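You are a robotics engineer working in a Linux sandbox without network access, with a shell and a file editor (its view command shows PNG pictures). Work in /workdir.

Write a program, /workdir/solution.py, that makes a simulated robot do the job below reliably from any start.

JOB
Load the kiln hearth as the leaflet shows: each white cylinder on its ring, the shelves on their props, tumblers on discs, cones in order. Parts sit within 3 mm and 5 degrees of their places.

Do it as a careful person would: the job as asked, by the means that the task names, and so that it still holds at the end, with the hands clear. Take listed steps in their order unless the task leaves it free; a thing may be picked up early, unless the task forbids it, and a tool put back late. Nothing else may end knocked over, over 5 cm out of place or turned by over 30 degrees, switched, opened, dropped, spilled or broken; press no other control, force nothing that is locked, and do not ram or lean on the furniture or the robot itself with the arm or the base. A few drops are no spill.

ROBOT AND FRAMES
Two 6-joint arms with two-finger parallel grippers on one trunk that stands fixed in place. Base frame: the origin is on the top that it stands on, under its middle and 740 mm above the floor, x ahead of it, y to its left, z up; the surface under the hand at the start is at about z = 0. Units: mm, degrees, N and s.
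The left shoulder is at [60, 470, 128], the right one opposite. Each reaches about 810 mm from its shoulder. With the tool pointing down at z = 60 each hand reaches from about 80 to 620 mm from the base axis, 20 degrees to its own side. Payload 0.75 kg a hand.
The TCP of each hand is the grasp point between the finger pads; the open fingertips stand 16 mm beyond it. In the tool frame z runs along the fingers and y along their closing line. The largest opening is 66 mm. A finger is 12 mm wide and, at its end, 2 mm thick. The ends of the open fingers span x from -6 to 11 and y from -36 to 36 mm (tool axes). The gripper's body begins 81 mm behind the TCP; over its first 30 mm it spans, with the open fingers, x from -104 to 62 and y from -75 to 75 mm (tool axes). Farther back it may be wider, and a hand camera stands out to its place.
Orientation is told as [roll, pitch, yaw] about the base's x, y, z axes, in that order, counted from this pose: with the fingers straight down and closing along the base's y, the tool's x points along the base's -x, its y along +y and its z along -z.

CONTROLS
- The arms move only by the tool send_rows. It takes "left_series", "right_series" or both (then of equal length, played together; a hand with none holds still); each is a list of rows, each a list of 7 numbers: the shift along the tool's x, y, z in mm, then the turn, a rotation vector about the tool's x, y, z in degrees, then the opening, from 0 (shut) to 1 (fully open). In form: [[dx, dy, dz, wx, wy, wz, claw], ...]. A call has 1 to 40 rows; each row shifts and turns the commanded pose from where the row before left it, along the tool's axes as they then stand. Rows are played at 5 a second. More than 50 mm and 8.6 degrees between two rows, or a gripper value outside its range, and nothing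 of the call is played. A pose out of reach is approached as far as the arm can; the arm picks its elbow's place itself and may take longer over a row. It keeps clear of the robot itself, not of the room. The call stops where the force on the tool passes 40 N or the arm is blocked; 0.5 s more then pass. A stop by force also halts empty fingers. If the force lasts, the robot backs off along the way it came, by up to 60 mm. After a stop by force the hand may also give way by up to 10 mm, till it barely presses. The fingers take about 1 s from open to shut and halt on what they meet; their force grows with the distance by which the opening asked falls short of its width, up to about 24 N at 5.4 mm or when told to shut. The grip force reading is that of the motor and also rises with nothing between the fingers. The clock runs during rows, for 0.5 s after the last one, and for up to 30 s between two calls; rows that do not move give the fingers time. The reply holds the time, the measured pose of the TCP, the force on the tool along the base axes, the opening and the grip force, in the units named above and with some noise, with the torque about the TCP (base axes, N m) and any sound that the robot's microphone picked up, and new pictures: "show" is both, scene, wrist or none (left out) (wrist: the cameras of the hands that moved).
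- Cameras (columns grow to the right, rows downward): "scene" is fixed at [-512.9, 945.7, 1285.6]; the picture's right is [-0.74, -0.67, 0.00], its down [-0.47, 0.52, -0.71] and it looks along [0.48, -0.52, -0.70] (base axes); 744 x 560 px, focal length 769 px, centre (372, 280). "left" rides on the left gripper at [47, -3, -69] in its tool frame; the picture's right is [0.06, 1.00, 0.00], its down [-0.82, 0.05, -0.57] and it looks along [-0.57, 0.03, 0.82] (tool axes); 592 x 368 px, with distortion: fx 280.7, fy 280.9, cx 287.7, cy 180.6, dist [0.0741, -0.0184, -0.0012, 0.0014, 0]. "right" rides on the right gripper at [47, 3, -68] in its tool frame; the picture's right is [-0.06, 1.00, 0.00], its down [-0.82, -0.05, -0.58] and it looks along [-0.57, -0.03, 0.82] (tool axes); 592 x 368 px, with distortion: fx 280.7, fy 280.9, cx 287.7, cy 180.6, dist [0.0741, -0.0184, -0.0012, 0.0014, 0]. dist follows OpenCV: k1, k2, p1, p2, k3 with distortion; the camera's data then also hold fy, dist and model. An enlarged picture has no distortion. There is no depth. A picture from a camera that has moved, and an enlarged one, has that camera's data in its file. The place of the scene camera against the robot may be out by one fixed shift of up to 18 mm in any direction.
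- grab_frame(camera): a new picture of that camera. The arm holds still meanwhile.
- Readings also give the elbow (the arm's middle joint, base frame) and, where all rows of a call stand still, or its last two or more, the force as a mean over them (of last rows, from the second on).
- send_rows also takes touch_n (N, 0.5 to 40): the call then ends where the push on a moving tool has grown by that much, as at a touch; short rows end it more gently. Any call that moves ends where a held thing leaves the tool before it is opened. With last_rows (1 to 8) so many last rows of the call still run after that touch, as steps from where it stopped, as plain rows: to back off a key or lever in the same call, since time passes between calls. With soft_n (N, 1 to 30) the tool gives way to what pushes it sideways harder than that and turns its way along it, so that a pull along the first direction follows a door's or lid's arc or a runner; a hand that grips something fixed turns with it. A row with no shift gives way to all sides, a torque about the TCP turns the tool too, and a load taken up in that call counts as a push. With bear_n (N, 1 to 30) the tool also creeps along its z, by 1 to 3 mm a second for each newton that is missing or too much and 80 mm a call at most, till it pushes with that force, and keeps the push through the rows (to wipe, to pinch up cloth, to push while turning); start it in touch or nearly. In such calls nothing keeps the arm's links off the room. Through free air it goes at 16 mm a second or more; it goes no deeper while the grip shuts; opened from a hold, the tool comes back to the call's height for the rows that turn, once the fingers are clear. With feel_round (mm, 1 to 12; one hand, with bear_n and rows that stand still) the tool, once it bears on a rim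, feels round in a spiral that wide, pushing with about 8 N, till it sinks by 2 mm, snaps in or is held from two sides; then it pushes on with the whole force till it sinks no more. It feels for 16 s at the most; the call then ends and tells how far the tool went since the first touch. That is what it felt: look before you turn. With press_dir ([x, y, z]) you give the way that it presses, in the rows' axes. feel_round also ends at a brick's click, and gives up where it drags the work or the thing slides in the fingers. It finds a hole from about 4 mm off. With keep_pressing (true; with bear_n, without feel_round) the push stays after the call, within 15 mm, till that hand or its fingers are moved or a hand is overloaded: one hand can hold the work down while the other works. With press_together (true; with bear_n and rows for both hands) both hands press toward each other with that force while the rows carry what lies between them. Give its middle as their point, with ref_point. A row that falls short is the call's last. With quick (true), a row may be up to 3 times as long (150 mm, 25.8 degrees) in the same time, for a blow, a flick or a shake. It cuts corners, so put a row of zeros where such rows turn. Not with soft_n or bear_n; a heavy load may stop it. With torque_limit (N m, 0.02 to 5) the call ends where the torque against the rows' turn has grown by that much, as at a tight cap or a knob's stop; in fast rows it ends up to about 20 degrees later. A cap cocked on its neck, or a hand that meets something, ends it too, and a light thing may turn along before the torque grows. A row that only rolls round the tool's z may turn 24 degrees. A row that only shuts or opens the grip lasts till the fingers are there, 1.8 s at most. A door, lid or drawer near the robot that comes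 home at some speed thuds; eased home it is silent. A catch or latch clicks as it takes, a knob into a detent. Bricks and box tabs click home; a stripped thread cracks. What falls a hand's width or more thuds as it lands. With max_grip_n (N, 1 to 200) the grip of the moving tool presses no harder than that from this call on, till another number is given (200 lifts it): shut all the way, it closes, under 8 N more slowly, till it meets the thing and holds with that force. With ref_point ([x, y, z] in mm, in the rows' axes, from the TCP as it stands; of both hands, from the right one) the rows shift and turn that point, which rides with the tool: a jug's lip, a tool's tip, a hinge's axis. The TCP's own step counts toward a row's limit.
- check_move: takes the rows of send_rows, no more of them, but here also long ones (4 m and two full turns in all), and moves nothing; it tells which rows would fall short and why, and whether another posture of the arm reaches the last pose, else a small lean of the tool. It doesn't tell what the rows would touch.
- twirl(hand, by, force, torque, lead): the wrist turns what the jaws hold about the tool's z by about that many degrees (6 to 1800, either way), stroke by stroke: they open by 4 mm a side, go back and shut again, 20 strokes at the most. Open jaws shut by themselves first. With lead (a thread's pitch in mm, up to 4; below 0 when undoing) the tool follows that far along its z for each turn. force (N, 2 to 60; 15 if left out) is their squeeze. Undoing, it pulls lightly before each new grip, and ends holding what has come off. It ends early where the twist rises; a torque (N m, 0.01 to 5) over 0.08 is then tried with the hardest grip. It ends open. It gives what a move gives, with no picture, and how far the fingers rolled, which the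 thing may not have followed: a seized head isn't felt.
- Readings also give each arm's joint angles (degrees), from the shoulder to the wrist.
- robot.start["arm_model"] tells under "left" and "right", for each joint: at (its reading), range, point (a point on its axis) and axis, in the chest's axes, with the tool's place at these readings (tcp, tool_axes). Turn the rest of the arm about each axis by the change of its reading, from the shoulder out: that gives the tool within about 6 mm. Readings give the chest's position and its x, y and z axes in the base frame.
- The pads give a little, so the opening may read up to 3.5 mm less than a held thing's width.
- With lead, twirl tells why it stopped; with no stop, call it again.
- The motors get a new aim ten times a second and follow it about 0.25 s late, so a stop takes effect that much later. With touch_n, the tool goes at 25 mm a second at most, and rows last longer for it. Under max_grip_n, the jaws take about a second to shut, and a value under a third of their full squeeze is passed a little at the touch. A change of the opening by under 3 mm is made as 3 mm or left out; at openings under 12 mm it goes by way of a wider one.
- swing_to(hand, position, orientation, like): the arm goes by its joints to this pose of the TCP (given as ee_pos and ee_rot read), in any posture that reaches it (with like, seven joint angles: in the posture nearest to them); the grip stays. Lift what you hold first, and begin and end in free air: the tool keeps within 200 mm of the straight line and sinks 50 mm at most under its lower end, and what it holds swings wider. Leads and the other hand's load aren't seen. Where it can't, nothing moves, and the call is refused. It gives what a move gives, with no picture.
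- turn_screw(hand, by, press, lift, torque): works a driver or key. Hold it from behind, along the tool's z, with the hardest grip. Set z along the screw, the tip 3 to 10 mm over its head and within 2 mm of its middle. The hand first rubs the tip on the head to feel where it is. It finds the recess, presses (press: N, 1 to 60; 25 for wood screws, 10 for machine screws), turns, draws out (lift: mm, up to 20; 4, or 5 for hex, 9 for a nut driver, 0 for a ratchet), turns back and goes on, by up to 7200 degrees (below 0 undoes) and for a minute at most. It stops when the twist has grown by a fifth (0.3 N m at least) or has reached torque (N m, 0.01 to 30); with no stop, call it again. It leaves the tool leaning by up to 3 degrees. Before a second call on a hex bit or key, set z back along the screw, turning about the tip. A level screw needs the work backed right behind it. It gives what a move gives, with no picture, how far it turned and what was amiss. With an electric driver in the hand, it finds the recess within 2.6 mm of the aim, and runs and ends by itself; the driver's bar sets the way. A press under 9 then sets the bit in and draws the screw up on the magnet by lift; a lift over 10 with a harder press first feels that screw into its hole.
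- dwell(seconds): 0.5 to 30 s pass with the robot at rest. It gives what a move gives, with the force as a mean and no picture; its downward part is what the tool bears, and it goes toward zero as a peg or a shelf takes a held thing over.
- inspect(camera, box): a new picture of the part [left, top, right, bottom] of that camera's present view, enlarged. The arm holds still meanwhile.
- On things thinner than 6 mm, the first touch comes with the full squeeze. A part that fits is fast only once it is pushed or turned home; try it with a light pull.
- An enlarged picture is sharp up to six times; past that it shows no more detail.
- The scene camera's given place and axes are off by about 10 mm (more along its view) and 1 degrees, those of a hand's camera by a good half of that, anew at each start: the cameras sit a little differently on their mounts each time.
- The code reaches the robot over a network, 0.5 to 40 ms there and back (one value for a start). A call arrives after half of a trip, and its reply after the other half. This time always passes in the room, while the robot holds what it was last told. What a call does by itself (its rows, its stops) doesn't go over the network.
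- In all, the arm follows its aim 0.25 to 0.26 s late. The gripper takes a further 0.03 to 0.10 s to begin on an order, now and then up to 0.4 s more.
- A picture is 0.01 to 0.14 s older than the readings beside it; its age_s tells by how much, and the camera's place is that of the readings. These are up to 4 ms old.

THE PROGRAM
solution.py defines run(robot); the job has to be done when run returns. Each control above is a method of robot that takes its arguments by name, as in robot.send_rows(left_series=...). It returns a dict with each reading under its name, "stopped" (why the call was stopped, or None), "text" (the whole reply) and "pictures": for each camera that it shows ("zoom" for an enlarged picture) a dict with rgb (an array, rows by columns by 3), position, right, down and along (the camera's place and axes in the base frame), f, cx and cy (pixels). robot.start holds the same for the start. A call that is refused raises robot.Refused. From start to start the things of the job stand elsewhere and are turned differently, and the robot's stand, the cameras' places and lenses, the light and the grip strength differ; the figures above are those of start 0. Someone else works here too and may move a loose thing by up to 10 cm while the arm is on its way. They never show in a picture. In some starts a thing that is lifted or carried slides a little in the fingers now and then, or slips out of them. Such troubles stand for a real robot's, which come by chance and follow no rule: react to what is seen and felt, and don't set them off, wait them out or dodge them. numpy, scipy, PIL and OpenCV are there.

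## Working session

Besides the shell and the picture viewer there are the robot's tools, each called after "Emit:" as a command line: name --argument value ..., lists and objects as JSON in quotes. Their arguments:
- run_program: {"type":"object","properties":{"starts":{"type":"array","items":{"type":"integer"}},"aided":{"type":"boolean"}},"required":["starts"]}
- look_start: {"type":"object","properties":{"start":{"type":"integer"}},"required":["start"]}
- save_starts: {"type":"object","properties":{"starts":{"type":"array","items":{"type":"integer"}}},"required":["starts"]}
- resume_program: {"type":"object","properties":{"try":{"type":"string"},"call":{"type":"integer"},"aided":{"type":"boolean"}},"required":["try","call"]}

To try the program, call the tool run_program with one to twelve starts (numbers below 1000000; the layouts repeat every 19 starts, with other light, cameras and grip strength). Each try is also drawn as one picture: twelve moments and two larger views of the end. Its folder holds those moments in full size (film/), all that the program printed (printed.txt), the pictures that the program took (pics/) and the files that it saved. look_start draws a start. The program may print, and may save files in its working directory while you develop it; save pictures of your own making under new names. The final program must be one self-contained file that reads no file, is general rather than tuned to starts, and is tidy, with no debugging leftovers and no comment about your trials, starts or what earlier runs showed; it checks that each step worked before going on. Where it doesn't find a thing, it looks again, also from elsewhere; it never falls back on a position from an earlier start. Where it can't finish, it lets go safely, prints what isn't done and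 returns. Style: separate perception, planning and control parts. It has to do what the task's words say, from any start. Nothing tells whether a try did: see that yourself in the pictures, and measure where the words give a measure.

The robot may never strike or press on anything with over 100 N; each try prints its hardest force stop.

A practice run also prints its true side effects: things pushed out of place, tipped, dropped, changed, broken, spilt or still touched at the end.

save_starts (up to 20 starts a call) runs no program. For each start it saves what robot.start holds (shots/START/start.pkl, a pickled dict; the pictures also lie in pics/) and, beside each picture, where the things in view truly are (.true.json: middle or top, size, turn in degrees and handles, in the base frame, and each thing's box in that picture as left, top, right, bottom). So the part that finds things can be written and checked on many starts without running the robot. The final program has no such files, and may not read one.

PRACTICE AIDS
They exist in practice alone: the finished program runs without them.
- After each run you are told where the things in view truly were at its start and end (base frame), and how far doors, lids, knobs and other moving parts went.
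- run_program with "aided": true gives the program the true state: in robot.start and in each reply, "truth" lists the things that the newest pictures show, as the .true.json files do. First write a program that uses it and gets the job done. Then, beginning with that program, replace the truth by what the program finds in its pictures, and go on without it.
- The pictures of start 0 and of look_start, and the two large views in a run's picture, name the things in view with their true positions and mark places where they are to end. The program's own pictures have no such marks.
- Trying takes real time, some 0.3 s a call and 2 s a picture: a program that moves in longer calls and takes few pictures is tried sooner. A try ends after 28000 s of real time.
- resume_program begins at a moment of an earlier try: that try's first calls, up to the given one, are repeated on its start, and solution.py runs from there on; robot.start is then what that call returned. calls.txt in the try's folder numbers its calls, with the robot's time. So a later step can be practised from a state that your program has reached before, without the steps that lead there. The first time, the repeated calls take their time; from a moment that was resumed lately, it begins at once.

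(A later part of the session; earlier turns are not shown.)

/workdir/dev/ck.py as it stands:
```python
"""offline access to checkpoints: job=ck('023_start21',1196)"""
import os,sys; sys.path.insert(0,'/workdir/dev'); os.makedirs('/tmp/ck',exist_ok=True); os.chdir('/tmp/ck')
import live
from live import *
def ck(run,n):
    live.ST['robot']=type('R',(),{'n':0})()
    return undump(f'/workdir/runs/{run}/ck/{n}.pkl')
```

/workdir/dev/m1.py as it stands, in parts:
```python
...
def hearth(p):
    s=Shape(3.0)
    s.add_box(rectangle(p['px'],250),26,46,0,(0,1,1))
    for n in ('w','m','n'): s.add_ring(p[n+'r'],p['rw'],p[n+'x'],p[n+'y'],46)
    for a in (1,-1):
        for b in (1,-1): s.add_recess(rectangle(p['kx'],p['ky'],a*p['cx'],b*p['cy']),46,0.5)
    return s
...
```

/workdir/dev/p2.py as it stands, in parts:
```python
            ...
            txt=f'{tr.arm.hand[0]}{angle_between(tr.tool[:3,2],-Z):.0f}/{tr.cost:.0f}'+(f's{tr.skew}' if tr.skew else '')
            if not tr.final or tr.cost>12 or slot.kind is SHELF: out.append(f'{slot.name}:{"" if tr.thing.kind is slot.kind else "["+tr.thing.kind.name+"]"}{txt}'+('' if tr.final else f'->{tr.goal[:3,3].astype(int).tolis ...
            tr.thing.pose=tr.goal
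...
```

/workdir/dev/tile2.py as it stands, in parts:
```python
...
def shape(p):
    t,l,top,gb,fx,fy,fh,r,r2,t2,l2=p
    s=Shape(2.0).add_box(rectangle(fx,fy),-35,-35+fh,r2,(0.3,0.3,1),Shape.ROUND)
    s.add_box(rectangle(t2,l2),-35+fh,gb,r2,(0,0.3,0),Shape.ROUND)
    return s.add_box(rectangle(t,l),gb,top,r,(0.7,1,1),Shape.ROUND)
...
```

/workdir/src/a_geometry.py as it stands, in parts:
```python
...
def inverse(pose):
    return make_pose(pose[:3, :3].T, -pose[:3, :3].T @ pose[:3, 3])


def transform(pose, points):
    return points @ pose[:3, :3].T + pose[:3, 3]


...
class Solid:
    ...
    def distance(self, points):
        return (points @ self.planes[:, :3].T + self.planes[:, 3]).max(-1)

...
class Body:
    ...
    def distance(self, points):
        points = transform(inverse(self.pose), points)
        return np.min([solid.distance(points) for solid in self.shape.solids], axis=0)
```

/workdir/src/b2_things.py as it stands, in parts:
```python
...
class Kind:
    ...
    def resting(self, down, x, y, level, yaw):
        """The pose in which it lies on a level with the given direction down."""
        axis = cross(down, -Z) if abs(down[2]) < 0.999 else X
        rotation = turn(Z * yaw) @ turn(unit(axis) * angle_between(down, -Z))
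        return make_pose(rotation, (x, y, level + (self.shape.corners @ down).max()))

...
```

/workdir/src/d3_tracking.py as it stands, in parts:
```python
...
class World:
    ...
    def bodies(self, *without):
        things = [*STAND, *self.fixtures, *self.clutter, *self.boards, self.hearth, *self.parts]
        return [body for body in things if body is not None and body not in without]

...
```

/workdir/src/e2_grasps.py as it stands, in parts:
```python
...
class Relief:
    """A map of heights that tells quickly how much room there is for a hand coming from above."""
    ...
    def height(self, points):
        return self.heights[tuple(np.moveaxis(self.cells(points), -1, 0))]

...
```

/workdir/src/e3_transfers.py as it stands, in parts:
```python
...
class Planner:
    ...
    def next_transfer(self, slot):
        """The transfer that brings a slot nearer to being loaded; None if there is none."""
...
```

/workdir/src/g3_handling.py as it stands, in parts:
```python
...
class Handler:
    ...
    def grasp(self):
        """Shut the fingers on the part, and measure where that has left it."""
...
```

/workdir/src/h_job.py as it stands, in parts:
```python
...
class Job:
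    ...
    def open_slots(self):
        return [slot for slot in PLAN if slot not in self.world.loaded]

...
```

```bash
cd /workdir/runs; A=$(ls -d 02[8-9]* 033_start9* | tr '\n' ' '); B=$(ls -d 03[01]* 027_start40 033_start86 | tr '\n' ' '); cd ../dev; sed -i 's/ or slot.kind is SHELF: out/: out/' p2.py; (timeout 560 python p2.py $A > /tmp/pa.txt 2>&1 &  timeout 560 python p2.py $B > /tmp/pb.txt 2>&1; wait); cat /tmp/pa.txt /tmp/pb.txt | cut -c1-380
```

```text
028_start57 0 13s [371  52] front left prop:l10/17->[160, 230, 13]; yellow cone:r30/13->[160, -20, 30]
028_start58 1 16s [ 294 -114] front right prop:l10/10->[210, 100, 46]; right disc:r40/13; yellow cone:r0/38->[379, -546, 12]; yellow cone:r43/19
028_start62 5 14s [351  26] narrow cylinder:r10/19->[160, -250, 18]; front left prop:l9/17->[150, 230, 13]; plaque:r17/30s-14->[270, -200, 16]; purple cone:r30/10->[177, -341, 3]; purple cone:r30/56->[311, -394, 12]; purple cone:r43/25->[310, -310, 39]
028_start69 12 5s [353   9] plaque:r20/27; yellow cone:r11/38->[345, -397, 12]; yellow cone:r43/18
029_start60 3 5s [364 -66] plaque:r14/21s-14
029_start61 4 7s [357 -76] wide cylinder:r52/26->[160, -160, 28]
029_start63 6 6s [369  45] 
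029_start64 7 5s [368 -68] 
029_start67 10 11s [358  88] left disc:r17/18->[160, -10, 4]; plaque:[pink cone]r0/2->[310, -260, 39]; yellow cone:r50/49->[428, -346, 12]; yellow cone:r43/20
033_start91 15 2s [338  43] 
033_start92 16 3s [376  39] 
033_start94 18 4s [379  39] front left prop:l17/25s-14
027_start40 2 5s [370  38] plaque:r20/13->[340, -190, 16]
030_start65 8 3s [357  35] plaque:r7/18s-7->[320, -310, 16]
030_start66 9 7s [354 -53] 
030_start68 11 8s [358 -84] front right prop:l10/11->[250, 140, 46]
030_start70 13 11s [376 -69] rear right prop:l10/11->[280, 150, 46]; front right prop:l10/11->[260, 140, 46]
030_start71 14 3s [368  34] plaque:r23/14->[280, -200, 16]
031_start72 15 3s [338  44] 
031_start74 17 9s [381 -66] front right prop:l10/10->[200, 60, 37]; purple cone:r0/42->[374, -493, 12]; purple cone:r43/24->[370, -410, 39]
031_start75 18 9s [379  38] trim; trim; trim
031_start77 1 17s [ 293 -114] front right prop:l10/10->[210, 130, 46]; yellow cone:r9/38->[379, -546, 12]; yellow cone:r43/19
031_start81 5 15s [352  25] narrow cylinder:r10/18->[170, -260, 18]; front left prop:l10/17->[150, 230, 13]; plaque:r17/29s-14->[280, -200, 16]; purple cone:r30/10->[178, -342, 3]; purple cone:r31/55->[312, -395, 12]; purple cone:r43/24->[310, -310, 39]
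033_start86 10 9s [357  88] trim; trim; left disc:r20/19->[160, -10, 4]; plaque:[pink cone]r10/2->[310, -260, 39]; yellow cone:r40/41->[429, -345, 12]; yellow cone:r43/20
```

```bash
cd /workdir/dev; cat > q7.py <<'EOF'
from ck import *
rng=np.random.default_rng(int(sys.argv[1])); res=[]
job=ck('033_start94',811); w=job.world; pl=job.planner
t=[p for p in w.parts if p.kind is PINK][0]; rel=Relief(w.bodies(t)); slot=job.open_slots[0]; t0=time.time()
while time.time()-t0<240:
    x,y,yaw=rng.uniform([150,-500,0],[520,250,360]); z=float(rel.height(np.array([x,y,0.])))
    if z>20: continue
    P=PINK.resting(PINK.rests[1],x,y,z,yaw); S=transform(P,t.shape.solids[0].surface)
    if (rel.height(S)>z+0.5).any() or (rel.height(S)>z-0.5).mean()<0.7: continue
    t.pose=P; out=[]; ok=False
    for k in range(5):
        tr=pl.next_transfer(slot)
        if not tr: break
        out.append(f'{"S" if tr.grasp.forces==GENTLE else ""}{tr.arm.hand[0]}{tr.cost:.0f}'+('' if tr.thing is t else '[o]'))
        if tr.thing is not t: ok=True; break
        tr.thing.pose=tr.goal
        if tr.final or tr.grasp.forces==FIRM: ok=True; break
    res.append(ok)
    if not ok: print(f'({x:.0f},{y:.0f},{z:.0f}) axis {P[:2,2]}',out,'hearth %.0f'%w.hearth.distance(S).min(),'step',[round(float(b.shape.solids[-1].distance(transform(inverse(b.pose),S)).min())) for b in w.boards],flush=True)
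print(len(res),np.mean(res))
EOF
python q7.py 1 & python q7.py 2; wait
```

```text
(484,150,0) axis [-0.27  0.96] [] hearth 8 step [59, 382]
(291,-122,0) axis [-0.99 -0.1 ] [] hearth 20 step [350, 133]
(300,231,9) axis [0.79 0.61] ['Sl9', 'Sl9', 'Sl9', 'Sl9', 'Sl9'] hearth 42 step [17, 467]
(505,33,0) axis [0.07 1.  ] [] hearth 23 step [176, 265]
(503,97,0) axis [0.47 0.88] [] hearth 12 step [113, 329]
(394,200,9) axis [ 0.6 -0.8] ['Sl15', 'Sl11', 'Sl10', 'Sl11', 'Sl10'] hearth 6 step [10, 436]
(489,142,0) axis [-0.18 -0.98] [] hearth 14 step [66, 375]
(494,155,0) axis [-0.66 -0.75] [] hearth 6 step [55, 393]
82 0.9512195121951219
86 0.9534883720930233
```

```bash
cd /workdir; cat dev/show.py; python dev/show.py 033_start86 'cone|held|lowered|goal|plaque|sight|closed|gap|TROUBLE|STOP' 955 1140 | cut -c1-165
```

```text
import sys,re
pat=sys.argv[2] if len(sys.argv)>2 else 'by |RESULT|TROUBLE|LOST|STOP|TAKEN|Error'
lo,hi=(int(sys.argv[3]),int(sys.argv[4])) if len(sys.argv)>4 else (0,1e9)
n=0
for l in open(f'/workdir/runs/{sys.argv[1]}/log.txt'):
    m=re.match(r'\[(\d+)\]',l)
    if m: n=int(m[1])
    if lo<=n<=hi and re.search(pat,l):
        l=re.sub(r'(-?\d+\.\d)\d',lambda m:m[0] if abs(float(m[0]))<1 and re.search(r'(sup|col|steady|moved) $',l[:m.start()]) else f'{float(m[0]):.1f}',l)
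        print(re.sub(r' +',' ',l.rstrip()).replace('[ ','[').replace(' ]',']').replace('-0.0','0').replace('0.0 ','0 ')[:230])
[957] sight [-0.3 0.1 0 -0.1 -0.1 0.1] sup 0.68 ev 116
[957] yellow cone: yellow cone at [365.3 -57.9 26.3] by right tilt 40 skew 0 cost 40.6 final False to [429.4 -345.8 12.6]
[959] sight [-0.5 -0.1 1.2 0.1 -0.2 -0.3] sup 0.77 ev 86
[961] near pink cone 0.0/0 [0. 0. 0.] 0.9/75 [-0.3 0.5 0.0]
[963] sight [0.1 0 0.6 0.3 -0.1 -0.1] sup 0.85 ev 95
[967] sight [0.1 -0.1 -0.3 0.1 0.1 0.1] sup 0.89 ev 100
[970] gap 9.6 of 10.8 [0 0.2 0.4 0.2 -0.1 0.1]
[971] closed [0 -0.1 0 0.1 0.1 -0.3] sup 0.76 ev 46
[973] held steady 0.78/47 moved 0.80/48 [0.1 0 0 -0.2 0.3 0]
[975] held steady 0.17/10 moved 0.57/40 [0.4 -0.3 14.1 -1.1 26.3 2.1] TAKEN
[977] held steady 0.65/44 moved 0.63/42 [0.2 -0.1 -0.9 -0.3 -1.8 0.2]
[979] near purple cone 0.0/0 [0. -0. -0.] 0.9/75 [-0.2 0.7 0.0]
[980] held steady 0.65/44 moved 0.66/45 [0 -0.1 0.2 -0.5 0.7 0.3]
[982] held steady 0.60/41 moved 0.61/41 [0.1 -0.1 -0.5 -0.6 -0.8 0.3]
[984] lowered [0.2 -0.4 3.0] [-0.2 -0.8 0.8 -0.1 -0.1 0.2] [-2.8 1.5 -2.4]
[985] held steady 0.64/44 moved 0.65/44 [0.1 -0.1 -0.3 -0.4 0.2 0.1]
[985] at goal [-0.2 -0.6 0.9 -0.1 -0.1 0.2]
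[988] sight [-0.7 -13.1 1.0 0.5 -0.8 4.6] sup 0.58 ev 40
[988] yellow cone: yellow cone at [428.6 -358.9 12.9] by right tilt 44 skew 0 cost 17.7 final True to [317.4 164.2 161.]
[990] sight [-0.1 0.6 0.4 0.2 -0.3 0.8] sup 0.54 ev 58
[992] near purple cone 0.0/0 [0. -0. -0.] 0.9/75 [-0.2 0.6 0.0]
[994] sight [0.2 0.5 -0.4 -0.1 -0.1 -0.2] sup 0.56 ev 60
[997] sight [0.2 0.3 0 0.3 -0.3 -0.2] sup 0.55 ev 60
[1000] gap 10.2 of 10.8 [0.5 0.1 -0.6 -0.1 -0.1 0.2]
[1001] closed [-0.1 -0.2 -0.1 -0.1 0.1 0.1] sup 0.41 ev 39
[1003] held steady 0.45/43 moved 0.66/60 [-3.5 -0.3 3.4 0.5 10.7 0.7] TAKEN
[1003] TROUBLE the yellow cone can't be set down as it is held
[1004] put aside: the yellow cone can't be set down as it is held
[1006] held steady 0.72/66 moved 0.76/69 [-0.1 -0. 0 0.3 1.1 0.1]
[1008] near purple cone 0.0/0 [0. -0. -0.] 0.9/75 [-0.2 0.6 0.0]
[1009] held steady 0.73/66 moved 0.78/70 [-0.4 0 0 0.3 2.5 0.1]
[1011] held steady 0.76/69 moved 0.79/72 [-0.1 0 -0.2 0.3 1.4 0.1]
[1013] lowered [0.4 0. 2.7] [0.1 0.5 0.3 0 0 0.1] [0.8 0.4 -1.5]
[1014] held steady 0.76/69 moved 0.81/73 [-0.1 0. -0.3 0.3 1.3 0.1]
[1014] at goal [0.3 0.6 0.4 0 0 0.0]
[1017] sight [-1.2 0.4 0.7 0.1 0 2.1] sup 0.76 ev 82
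[1017] yellow cone: yellow cone at [448.8 -389.6 3.6] by right tilt 0 skew 0 cost 38.5 final False to [429.4 -345.8 12.6]
[1019] sight [-0.4 -0.3 0.4 0.1 -0.1 0.1] sup 0.79 ev 86
[1021] near purple cone 0.0/0 [0. -0. -0.] 0.9/35 [-0. 0.6 -0.]
[1023] sight [0 0.3 0.6 0.1 -0.1 0.1] sup 0.77 ev 83
[1025] sight [0.4 0 -0.6 0.2 0.6 0.3] sup 0.95 ev 66
[1027] gap 58.9 of 60 [1.3 -0.2 0.3 0.2 -0.2 -0.2]
[1028] closed [-1.0 0 -0.1 0.1 -0.1 -0.3] sup 0.93 ev 60
[1030] held steady 0.92/59 moved 0.93/60 [0.2 -0.1 -0.3 0.3 -0.2 0.2]
[1032] held steady 0.89/57 moved 0.90/58 [0.3 -0.1 -0.4 0.4 -0.4 0.3]
[1034] near purple cone 0.0/0 [0. -0. -0.] 0.0/0 [0. -0. -0.]
[1035] held steady 0.89/57 moved 0.91/58 [0.2 -0.1 -0.4 0.4 -0.3 0.3]
[1037] held steady 0.91/58 moved 0.93/60 [0.1 0 -0.1 0.8 0.5 0.5]
[1039] lowered [0.1 -0.3 1.4] [-0.1 -0.2 1. 0 0 0] [-1.6 -1.1 -0.9]
[1040] held steady 0.90/58 moved 0.91/59 [0.1 0 -0.2 1.0 0.5 0.6]
[1040] at goal [0.2 -0.1 1.2 0 -0.1 0]
[1043] sight [0 -0.1 0.7 0.1 -0.3 -0.3] sup 0.67 ev 72
[1043] yellow cone: yellow cone at [429.4 -345.9 12.6] by right tilt 43 skew 0 cost 19.6 final True to [317.4 164.2 161.]
[1045] sight [0.3 0.3 0.2 -0.3 0.1 -0.1] sup 0.68 ev 74
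[1047] near purple cone 0.0/0 [0. -0. -0.] 0.9/75 [-0.2 0.6 0.0]
[1049] sight [-0. 0.1 0.1 -0.6 0.1 0.1] sup 0.69 ev 75
[1051] sight [0.4 -0.1 0.2 -0.8 0.2 0.0] sup 0.70 ev 76
[1054] gap 9.0 of 9.6 [-0.5 -0.7 1.2 -0.2 -0.2 0.0]
[1055] closed [0.4 -0.8 0.3 -1.6 0.1 1.6] sup 0.68 ev 63
[1057] held steady 0.66/61 moved 0.67/62 [0.5 0 -0.5 0.1 -0.6 0.1]
[1060] held steady 0.25/23 moved 0.79/73 [-0.2 0.4 0.8 4. 0.3 1.4] TAKEN
[1062] held steady 0.83/76 moved 0.83/78 [-0.3 0 0.3 0.1 0.5 0.1]
[1064] held steady 0.80/74 moved 0.81/76 [-0.1 0 0.1 0.1 0.1 0.1]
[1066] held steady 0.81/75 moved 0.82/77 [-0.2 0 0.3 0.1 0.5 0.2]
[1066] TROUBLE the yellow cone keeps moving in the fingers
[1069] held steady 0.21/18 moved 0.85/75 [-1.6 0.9 3.7 10.1 3.1 9.7] TAKEN
[1071] held steady 0.80/71 moved 0.84/74 [0.4 0 -0.6 0.6 -0.8 0.6]
[1073] near pink cone 0.0/0 [0. 0. 0.] 0.0/0 [0. 0. 0.]
[1074] held steady 0.80/71 moved 0.84/74 [0.4 0 -0.5 0.7 -0.8 0.6]
[1076] held steady 0.83/74 moved 0.87/76 [0.4 0 -0.4 0.7 -1.0 0.7]
[1078] lowered [0.1 0.7 2.4] [0.6 1.3 -0.1 0.1 0.2 -0.1] [2. 3.9 -2.6]
[1079] held steady 0.79/70 moved 0.86/77 [0.7 0.1 -0.6 1. -1.5 0.9]
[1079] at goal [0.4 1.1 0.5 0.1 0.2 -0.1]
[1082] sight [0.4 -0.7 0.5 0. -0. -0.9] sup 0.97 ev 25
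[1095] check plaque 0.3 sup 0.87/505
[1095] yellow cone: yellow cone at [150.4 19.3 30.] by left tilt 30 skew 0 cost 3.5 final True to [317.4 164.3 161.]
[1097] sight [-0.7 1.0 0. 0. 0. -0.6] sup 0.96 ev 13
[1099] near pink cone 0.0/0 [0. 0. 0.] 0.9/75 [-0.3 0.5 0.0]
[1101] sight [0.3 0.1 0.3 0 0 0.5] sup 0.90 ev 96
[1105] sight [0.2 0.1 0.6 0 0.1 0.3] sup 0.91 ev 65
[1109] gap 9.3 of 9.8 [-0.5 0 0.1 0.1 0 -0.1]
[1110] closed [0.1 -0.1 0.1 -0.1 0.1 0.3] sup 0.95 ev 22
[1112] held steady 0.97/22 moved 0.98/22 [0.1 -0.1 -0.1 0.1 0.1 0.2]
[1114] held steady 0.96/22 moved 0.98/21 [0.1 -0.2 -0.1 0.3 0 0.5]
[1117] plaque [0 0 -0. 0. 0. 0.0] 0.9/21
[1117] held steady 0.97/22 moved 0.98/22 [0.1 -0.1 -0.1 0.1 0.2 0.4]
[1121] plaque [0 0 -0. -0. -0. 0] 0.9/24
[1121] held steady 0.85/21 moved 0.99/22 [0.1 0 0.2 -0.4 0.9 0.1]
[1125] plaque [0.1 -0.1 -0. -0. -0. 0.2] 0.9/20
[1125] held steady 0.84/20 moved 0.98/22 [0.1 0 0.3 -0.6 0.9 0.1]
[1132] lowered [-0.1 -0.1 12.1] [-0.4 0 0.9 0.1 0.1 -0.2] [-1.6 0.2 -1.1]
[1135] plaque [0.1 -0.1 -0. -0. -0. 0.2] 0.9/15
[1135] held steady 0.89/20 moved 0.96/22 [0 0.2 0.6 -0.8 0.6 0.3]
[1135] at goal [-0.1 -0.3 0.9 0.1 0.1 -0.3]
[1140] plaque [0 -0.1 0 -0. 0. 0] 0.8/112
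[1140] sight [-0.6 -0.8 0.6 0. -0.1 -0.6] sup 0.74 ev 121
[1140] RESULT yellow cone 1.0 mm 0.6 deg
[1140] pink cone: pink cone at [294.5 -96.5 39.] by right tilt 40 skew 0 cost 5.4 final True to [316.4 130.2 161.0]
```

```bash
cd /workdir; ls; ls runs | tail -15; wc -l src/*.py; cat solution.py | head -30
```

```text
data
data_bak
dev
layouts.txt
pics
resume.txt
runs
shots
solution.py
solution_v032.py
src
src_ctx10
src_ctx6
src_ctx8
src_ctx9
start0
031_start72
031_start74
031_start75
031_start77
031_start81
032_start79
032_start80
032_start86
032_start88
032_start93
033_start105
033_start86
033_start91
033_start92
033_start94
   326 src/a_geometry.py
   159 src/b1_robot.py
   216 src/b2_things.py
   288 src/c_vision.py
   170 src/d1_calibration.py
   302 src/d2_finder.py
   212 src/d3_tracking.py
   124 src/e1_routes.py
   236 src/e2_grasps.py
   215 src/e3_transfers.py
   153 src/f1_arm.py
    46 src/g1_cell.py
   197 src/g2_survey.py
   303 src/g3_handling.py
   110 src/h_job.py
  3057 total
import sys; sys.path.insert(0,'/workdir/dev')
from live import *
def run(robot):
    job=begin(robot)
    try:
        if job.world.table is None: job.prepare()
        job.work()
    except Exception:
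        log(traceback.format_exc()); print(traceback.format_exc()[-200:])
    job.withdraw()
    log('END',len(job.world.loaded),f"t={max(x.reply['time_s'] for x in job.cell.arms):.0f} cpu={time.process_time():.0f} mem={resource.getrusage(0).ru_maxrss//1000}")
    print('loaded',len(job.world.loaded))
```

```bash
cd /workdir; cat src/h_job.py
```

```text
# ======================================================================================================
# The job
# ======================================================================================================

class Job:
    """Loads the leaflet's places in their order, and checks each."""

    MOST_STEPS = 18   # for any one place

    def __init__(self, robot):
        self.cell = Cell(robot)
        self.world = self.cell.world
        self.surveyor = Surveyor(self.cell)
        self.planner = Planner(self.world, self.cell.arms)
        self.steps, self.placings = Counter(), Counter()

    @property
    def open_slots(self):
        return [slot for slot in PLAN if slot not in self.world.loaded]

    def prepare(self):
        self.surveyor.calibrate()
        self.surveyor.survey()
        self.surveyor.search_everywhere(2)

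    def choose(self, slot):
        """The next transfer for a slot. While there is none, the parts for it are looked at anew."""
        world = self.world
        for _ in range(5):
            if not any(thing.kind is slot.kind for thing in world.loose):
                self.surveyor.search_everywhere(2)
            transfer = self.planner.next_transfer(slot)
            if transfer:
                return transfer
            log("NOTE no transfer")  # dev
            world.trim_clutter(5.0)
            for thing in [thing for thing in world.loose if thing.kind is slot.kind]:
                world.forget(thing)
                self.surveyor.search(thing.position)
        raise Trouble(f"no {slot.kind.name} was found that the hands can take")

    def limit(self, slot):
        """The share of the tolerance that a part may use: the more often it was placed, the more."""
        return min(0.58 + 0.08 * self.placings[slot], 0.93)

    def review(self):
        """Look the load over; a part that others hold in place is only taken up again if it is beyond the tolerance."""
        free = [slot for slot, thing in self.world.loaded.items()
                if not slot.depth and self.planner.topmost(thing) is thing]
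        self.surveyor.review({slot: self.limit(slot) + 0.06 if slot in free else 1.0 for slot in PLAN})

    def advance(self, slot):
        """Count a part that is seen at a slot as loaded, or else make one transfer towards that."""
        self.steps[slot] += 1
        if self.steps[slot] > self.MOST_STEPS:
            raise Trouble(f"the {slot.name} could not be brought to its place")
        for thing in self.world.loose:
            if thing.kind is slot.kind and self.world.error(slot, thing) < self.limit(slot):
                self.world.loaded[slot] = thing
                return
        checkpoint(self)  # dev
        transfer = self.choose(slot)
        log(f"{slot.name}: {transfer.thing.kind.name} at {transfer.thing.position} by {transfer.arm.hand} tilt {angle_between(transfer.tool[:3, 2], -Z):.0f} skew {transfer.skew} cost {transfer.cost:.1f} final {transfer.final} to {transfer.goal[:3, 3]}")  # dev
        self.world.unload(transfer.thing)
        handler = Handler(self.cell, transfer, slot)
        try:
            handler.run()
            self.placings[slot] += transfer.final
            if transfer.final: log(f"RESULT {slot.name} {3 * self.world.error(slot, transfer.thing):.1f} mm {misplacement(transfer.thing, self.world.target(slot))[1]:.1f} deg")  # dev
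        except Trouble as trouble:
            self.take_stock(transfer, trouble)
            if np.linalg.norm((handler.mishap - self.world.hearth.position)[:2]) < 220:
                self.review()

    def take_stock(self, transfer, trouble):
        """After a transfer has failed, find what has moved and note what to shun."""
        if isinstance(trouble, Shifted):
            self.surveyor.follow_hearth()
        else:
            self.planner.failures.append((transfer, 0.4 if isinstance(trouble, Lost) else 1.0))
        if isinstance(trouble, Lost):
            log("LOST", trouble)  # dev
            self.surveyor.search(trouble.near)
            self.surveyor.search_everywhere(2)

    def work(self):
        """Load everything; the load is looked over before the shelves cover it, and at the end."""
        for stage in (list(itertools.takewhile(lambda slot: slot.kind is not SHELF, PLAN)), PLAN):
            while self.open_slots and self.open_slots[0] in stage:
                self.advance(self.open_slots[0])
                if not self.open_slots or self.open_slots[0] not in stage:
                    self.review()

    def withdraw(self):
        for arm in self.cell.arms:
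            self.cell.park(arm)


def run(robot):
    job = Job(robot)
    try:
        job.prepare()
        job.work()
    except (Trouble, robot.Refused) as trouble:
        print(f"Stopped: {trouble}.")
    job.withdraw()
    names = [slot.name for slot in job.open_slots]
    print(f"Not loaded: {', '.join(names)}." if names else "The hearth is loaded as the leaflet shows.")
```

```bash
cd /workdir; cat src/g3_handling.py
```

```text
# ======================================================================================================
# Control: picking and placing, guided by the cameras
# ======================================================================================================

NUDGES = np.vstack([np.zeros((2, 3)), at_height(polygon(0.8, 3), 0)])   # of the aim, on each try at a recess
ARM_DRIFT = np.diag(np.repeat([1.0, 0.3], 3) ** 2)   # the covariance of a calibrated arm's error
IN_HAND = (1.2, 0.3, 1.2, 0.5, 1.0, 0.7)             # the spread of a held part's pose, along the tool's axes


class Handler:
    """Carries out one transfer."""

    def __init__(self, cell, transfer, slot):
        self.cell, self.world, self.transfer, self.slot = cell, cell.world, transfer, slot
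        self.arm, self.thing = transfer.arm, transfer.thing
        self.camera, self.calibrated = cell.cameras[self.arm], self.arm.model
        self.width, self.opening = float(transfer.grasp.widths), float(transfer.grasp.openings)
        self.origin = self.thing.pose
        self.grip = self.first_grip = None   # the tool's pose in the frame of the part, while that is held
        self.mishap = None                   # where the tool was when trouble came

    @property
    def others(self):
        return self.world.bodies(self.thing)

    def lose(self, thing, why):
        self.world.forget(thing)
        raise Lost(f"the {thing.kind.name} {why}", thing.position)

    def check_surroundings(self, spot):
        """Make sure that the loose parts round a spot are still where they were."""
        near = [other for other in self.world.loose
                if other is not self.thing and np.linalg.norm(other.position - spot) < 200]
        if near:
            points = np.vstack([other.corners for other in near])
            views = [self.camera.view(points, 1.1), self.cell.scene.view(points, 1.1)]
            for other in near:
                if not still_there(views, other, self.world.bodies(other)):
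                    self.lose(other, "is no longer where it was")

    def sight_resting(self, views, reach):
        """Measure the part; as the level that it rests on is known, an error of height is the arm's."""
        arm, thing = self.arm, self.thing
        fit = fit_resting(views, thing, self.others, reach)
        found = part(thing.kind, fit.shift @ thing.pose)
        log(f"   sight {twist_between(thing.pose, found.pose)} sup {fit.support:.2f} ev {fit.evidence:.0f}"); snap("sight", views, [found], self.others)  # dev
        if fit.support < 0.4 and fit.expected > 25:
            self.lose(thing, "is not where it should be")
        thing.pose = seated(found)
        if np.linalg.norm(turn_vector(fit.shift[:3, :3])) > 30 and thing.kind.turns:
            raise Trouble(f"the {thing.kind.name} is turned otherwise than it seemed")
        arm.model = arm.model.moved(make_pose(position=thing.position - found.position))

    def close_up(self, padding=1.4):
        return [self.camera.view(self.thing.corners, padding)]

    def approach(self):
        """Bring the open fingers round the part; returns the grasp in the part's frame."""
        arm, thing, cell = self.arm, self.thing, self.cell
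        grip = inverse(thing.pose) @ self.transfer.tool
        cell.make_way(arm)
        arm.asked_opening = self.opening
        cell.go(arm, arm.model.joints(lookout(arm.model, self.transfer.tool, self.opening, cell.obstacles(arm))))
        self.sight_resting(self.close_up(1.8), 8.0)
        self.check_surroundings(thing.position)
        if Relief(self.others).hand_room((thing.pose @ grip)[None], self.opening)[0] < 0.6 * TIGHTEST:
            raise Trouble(f"there is no room for that grasp on the {thing.kind.name}")
        up = way_out(thing.pose @ grip)
        arm.glide(shifted(thing.pose @ grip, HOVER * up), 20.0)
        self.sight_resting(self.close_up(), 4.0)
        arm.settle(shifted(thing.pose @ grip, HOVER * up), 1.2)
        arm.glide(shifted(thing.pose @ grip, 4 * up), 10.0)
        self.sight_resting(self.close_up(), 3.0)
        arm.settle(shifted(thing.pose @ grip, 4 * up), 0.9)
        arm.glide(thing.pose @ grip, 3.0, free=False)
        log("   at grasp", twist_between(thing.pose @ grip, arm.tool))  # dev
        return grip

    def grasp(self):
        """Shut the fingers on the part, and measure where that has left it."""
        arm, thing, grip = self.arm, self.thing, self.approach()
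        arm.set_fingers(0, self.transfer.grasp.forces)
        log(f"   gap {arm.opening:.1f} of {self.width:.1f}", twist_between(thing.pose @ grip, arm.tool))  # dev
        if not arm.holding or not -4.5 < arm.opening - self.width < (4.0 if thing.kind in CONES else 1.5):
            raise Trouble(f"the fingers did not close squarely on the {thing.kind.name}")
        across, closing = arm.tool[:3, :2].T
        centring = closing * (closing @ twist_between(thing.pose @ grip, arm.tool)[:3])
        righting = motion(np.append(centring, across * self.transfer.skew), transform(arm.tool, PADS))
        centred = Body(thing.shape, righting @ thing.pose)
        views = self.close_up()
        fit = register(views, [centred], centred.position, (0.7, 0.7, 0.3, 0.5, 0.5, 1.5), 1.5, self.others)
        log(f"   closed {twist_between(np.eye(4), inverse(arm.tool) @ fit.shift @ arm.tool, 9 * Z)} sup {fit.support:.2f} ev {fit.evidence:.0f}"); snap("closed", views, [Body(thing.shape, fit.shift @ centred.pose)], self.others)  # dev
        self.origin = thing.pose = fit.shift @ centred.pose
        self.grip = self.first_grip = inverse(thing.pose) @ arm.tool

    def slide(self, goal):
        self.move_part(shifted(self.thing.pose, (goal[:3, 3] - self.thing.position) * [1, 1, 0]), 6.0, free=False)
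        self.let_go(goal)
        self.sight_resting(self.close_up(1.8), 8.0)

    def raise_part(self):
        self.move_part(shifted(self.thing.pose, HOVER * Z), 9.0)
        self.arm.model = self.calibrated
        self.sight_held(self.close_up())

    def track(self):
        self.thing.pose = self.arm.tool @ inverse(self.grip)

    def move_part(self, pose, stride, within=None, free=True):
        """Take the held part in a straight line to a pose, and settle it there if a tolerance is given."""
        try:
            self.arm.glide(pose @ self.grip, stride, free)
            if within:
                self.arm.settle(pose @ self.grip, within)
        finally:
            self.track()

    def sight_held(self, views):
        arm, thing = self.arm, self.thing
        if not arm.holding:
            raise Trouble(f"the {thing.kind.name} slipped out")
        self.track()
        fit = fit_held(views, thing, arm.tool, self.first_grip, self.others)
        snap("held", views, [Body(thing.shape, fit.shift @ thing.pose)], self.others)  # dev
        self.adopt(fit)
        return fit

    def adopt(self, fit):
        """Take over a fit of the held part, if the pictures bear it out."""
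        if fit.support > 0.4:
            self.thing.pose = fit.shift @ self.thing.pose
            self.grip = inverse(self.thing.pose) @ self.arm.tool

    def look_over_load(self):
        """Views of the part from the hand and from afar, lined up with the load; and the arm's error's covariance."""
        arm, world, pivot = self.arm, self.world, transform(self.arm.tool, PADS)
        load, others = world.load, world.bodies(*world.load)
        near = [*self.close_up(), self.camera.view(np.vstack([body.corners for body in load]), 1.0)]
        afar = [self.cell.scene.view(self.thing.corners, 1.3)]
        fit = line_up(near, load, pivot, ARM_DRIFT, 2.5, others)
        arm.model = arm.model.moved(inverse(fit.shift))
        check = line_up(afar, load, pivot, (0.8, 0.8, 0.8, 0.05, 0.05, 0.05), 2.0, others)
        log(f"   drift {twist_between(np.eye(4), fit.shift, pivot)} sup {fit.support:.2f} ev {fit.evidence:.0f} scene {twist_between(np.eye(4), check.shift, pivot)[:3]} {check.support:.2f}/{check.evidence:.0f}"); snap("drift", [near[1], *afar], load, others)  # dev
        if max(fit.support, check.support) < 0.3 and fit.expected > 100:
            raise Shifted("the hearth is no longer where it was")
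        if self.slot.depth and self.slot.bases:   # a socket leaves so little play that its plaque is measured each time
            plaque = world.loaded[self.slot.bases[0]]
            found = register(near, [plaque], plaque.position, (1, 1, 0.1, 0.05, 0.05, 1), 3.0, world.bodies(plaque))
            log(f"   plaque {twist_between(np.eye(4), found.shift, plaque.position)} {found.support:.2f}/{found.evidence:.0f}")  # dev
            if found.support > 0.5:
                plaque.pose = found.shift @ plaque.pose
                line_up(afar, [plaque], pivot, (0.4, 0.4, 0.4, 0.02, 0.02, 0.02), 1.0, world.bodies(plaque))
        for view in (near[0], *afar):
            blank_edges(view, load, others)
        return near[:1], afar, doubt(fit, ARM_DRIFT)

    def sight_over_load(self):
        """Measure the held part against the load: with the hand's camera, and then what that leaves open from afar."""
        near, afar, spread = self.look_over_load()
        spread = spread + doubt(self.sight_held(near), tool_spread(self.arm.tool, IN_HAND))
        fit = register(afar, [self.thing], transform(self.arm.tool, PADS), spread, 2.5, self.others, play=0.3)
        log(f"   afar {twist_between(np.eye(4), fit.shift, fit.pivot)} {fit.support:.2f}/{fit.evidence:.0f}")  # dev
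        self.adopt(fit)

    def bring_above(self, goals):
        """Carry the part over the best of the goals; returns that goal and the height from which to let go."""
        arm, thing, relief = self.arm, self.thing, Relief(self.others)
        for _ in range(4):
            goal, drop = plan_placing(arm, thing, self.width, goals, relief)
            above = shifted(goal, HOVER * Z)
            if np.linalg.norm(twist_between(thing.pose, above)) < 10:
                return goal, drop
            self.cell.go(arm, arm.model.joints(above @ self.grip), thing)
            self.sight_held(self.close_up())
        raise Trouble(f"the {thing.kind.name} keeps moving in the fingers")

    def lower(self, pose, depth):
        """Bring the part down to a pose: without pressing on a level, and into a recess while it goes on sinking."""
        def height():
            return self.thing.position[2] - pose[2, 3]

        if not depth:
            self.move_part(shifted(pose, 0.007 * self.thing.shape.bounds[1] * Z), 3.0, free=False)
        before = np.inf
        while depth and 1.2 < height() < before - 0.7:
            before = height()
            self.move_part(shifted(pose, max(before - 4.5, -2.0) * Z), 3.0, free=False)

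    def has_arrived(self, pose, depth, slack):
        """Whether the held part is near enough to a pose to be let go."""
        across, height, angle = map(np.linalg.norm, np.split(twist_between(pose, self.thing.pose), [2, 3]))
        if depth:
            return angle < 3 * slack and across < 2 * slack and height < 0.4 * depth
        return angle < 3 * slack and across < slack and height < 3 * slack

    def set_down(self, pose, depth, slack):
        """Settle the part just over a pose and lower it; again if the joints' friction has led it astray."""
        for growth in (1.0, 1.15, 1.3):
            self.move_part(shifted(pose, (depth + 2.8) * Z), 5.0, 0.6 * slack)
            above = twist_between(pose, self.thing.pose)  # dev
            if self.thing.position[2] - pose[2, 3] > depth + 5.3:   # something is in the way
                log("   in the way", above)  # dev
                break
            self.lower(pose, depth)
            log("   lowered", above[:3], twist_between(pose, self.thing.pose), self.arm.force)  # dev
            if self.has_arrived(pose, depth, growth * slack):
                break

    def aim(self, goal, final):
        """Measure the held part; returns the goal, brought up to date."""
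        if not final:
            self.sight_held(self.close_up())
            return goal
        self.sight_over_load()
        return nearest_symmetry(self.thing.kind, self.world.target(self.slot), goal)

    def place(self, goals, final):
        """Set the part down at one of the goals, let go once it is seen there, and see where it has come to rest."""
        depth, slack = (self.slot.depth, 0.9) if final else (0.0, 2.0)
        for attempt, nudge in enumerate(NUDGES):
            goal, drop = self.bring_above(goals)
            if not final:
                self.check_surroundings(goal[:3, 3])
            for height in (12, 5)[:1 + (depth > POCKET_DEPTH)]:
                self.move_part(shifted(self.aim(goal, final), (drop + depth + height) * Z), 10.0)
            goal = self.aim(goal, final)
            self.set_down(shifted(goal, drop * Z + nudge * (depth > 0)), depth, slack)
            goal = self.aim(goal, final)
            log("   at goal", twist_between(shifted(goal, drop * Z), self.thing.pose))  # dev
            if self.has_arrived(shifted(goal, drop * Z), depth, slack * (1.9 + 0.3 * attempt)):
                return self.release(goal, final)
            self.lift()
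        raise Trouble(f"the {self.thing.kind.name} does not go into its place")

    def straighten(self, goal):
        """Set a part right where it lies, with its riders in it."""
        self.set_down(self.aim(goal, True), 0.0, 0.7)
        self.release(goal, True)

    def release(self, goal, final):
        self.let_go(goal)
        self.sight_resting(sum(self.look_over_load()[:2], []) if final else self.close_up(), 5.0)

    def lift(self):
        self.arm.back_off(HOVER * Z)
        self.track()

    def let_go(self, goal):
        self.arm.set_fingers(self.opening)
        self.thing.pose, self.grip = goal, None
        self.arm.back_off(HOVER * way_out(self.arm.tool))

    def put_aside(self):
        """Get rid of the held part: on a free spot, or where it was taken, or else on whatever lies under it."""
        thing, relief, table = self.thing, Relief(self.others), self.world.table
        self.lift()
        for downs in ([-Z], thing.kind.rests[1:2], None):
            goals = relay_poses(thing.kind, relief, table, thing.position, downs) if downs else self.origin[None]
            try:
                return self.place(goals, False)
            except Trouble as trouble:
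                log("   put aside:", trouble)  # dev
                if self.grip is None:
                    raise
                if not self.arm.holding:
                    return self.recover()
        with contextlib.suppress(Trouble):
            self.arm.back_off(Z * (relief.height(thing.corners) - thing.corners[:, 2]).max())
        self.track()
        self.let_go(thing.pose)
        self.lose(thing, "had to be let go")

    def recover(self):
        """After trouble, leave the hand empty and clear of the part."""
        arm = self.arm
        if self.grip is not None and arm.holding and not self.world.riders(self.thing):
            return self.put_aside()
        if arm.holding:
            arm.set_fingers(self.opening)
        if self.grip is not None:
            self.track()
        arm.back_off(HOVER * way_out(arm.tool))
        if self.grip is not None:
            self.lose(self.thing, "slipped out")

    def run(self):
        try:
            self.grasp()
            if self.transfer.grasp.forces == GENTLE:
                return self.slide(self.transfer.goal)
            if self.world.riders(self.thing):
                return self.straighten(self.transfer.goal)
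            self.raise_part()
            self.place(self.transfer.goal[None], self.transfer.final)
        except Trouble as trouble:
            log("TROUBLE", trouble)  # dev
            self.mishap = self.arm.tool[:3, 3]
            self.recover()
            raise
        finally:
            self.arm.model = self.calibrated
```

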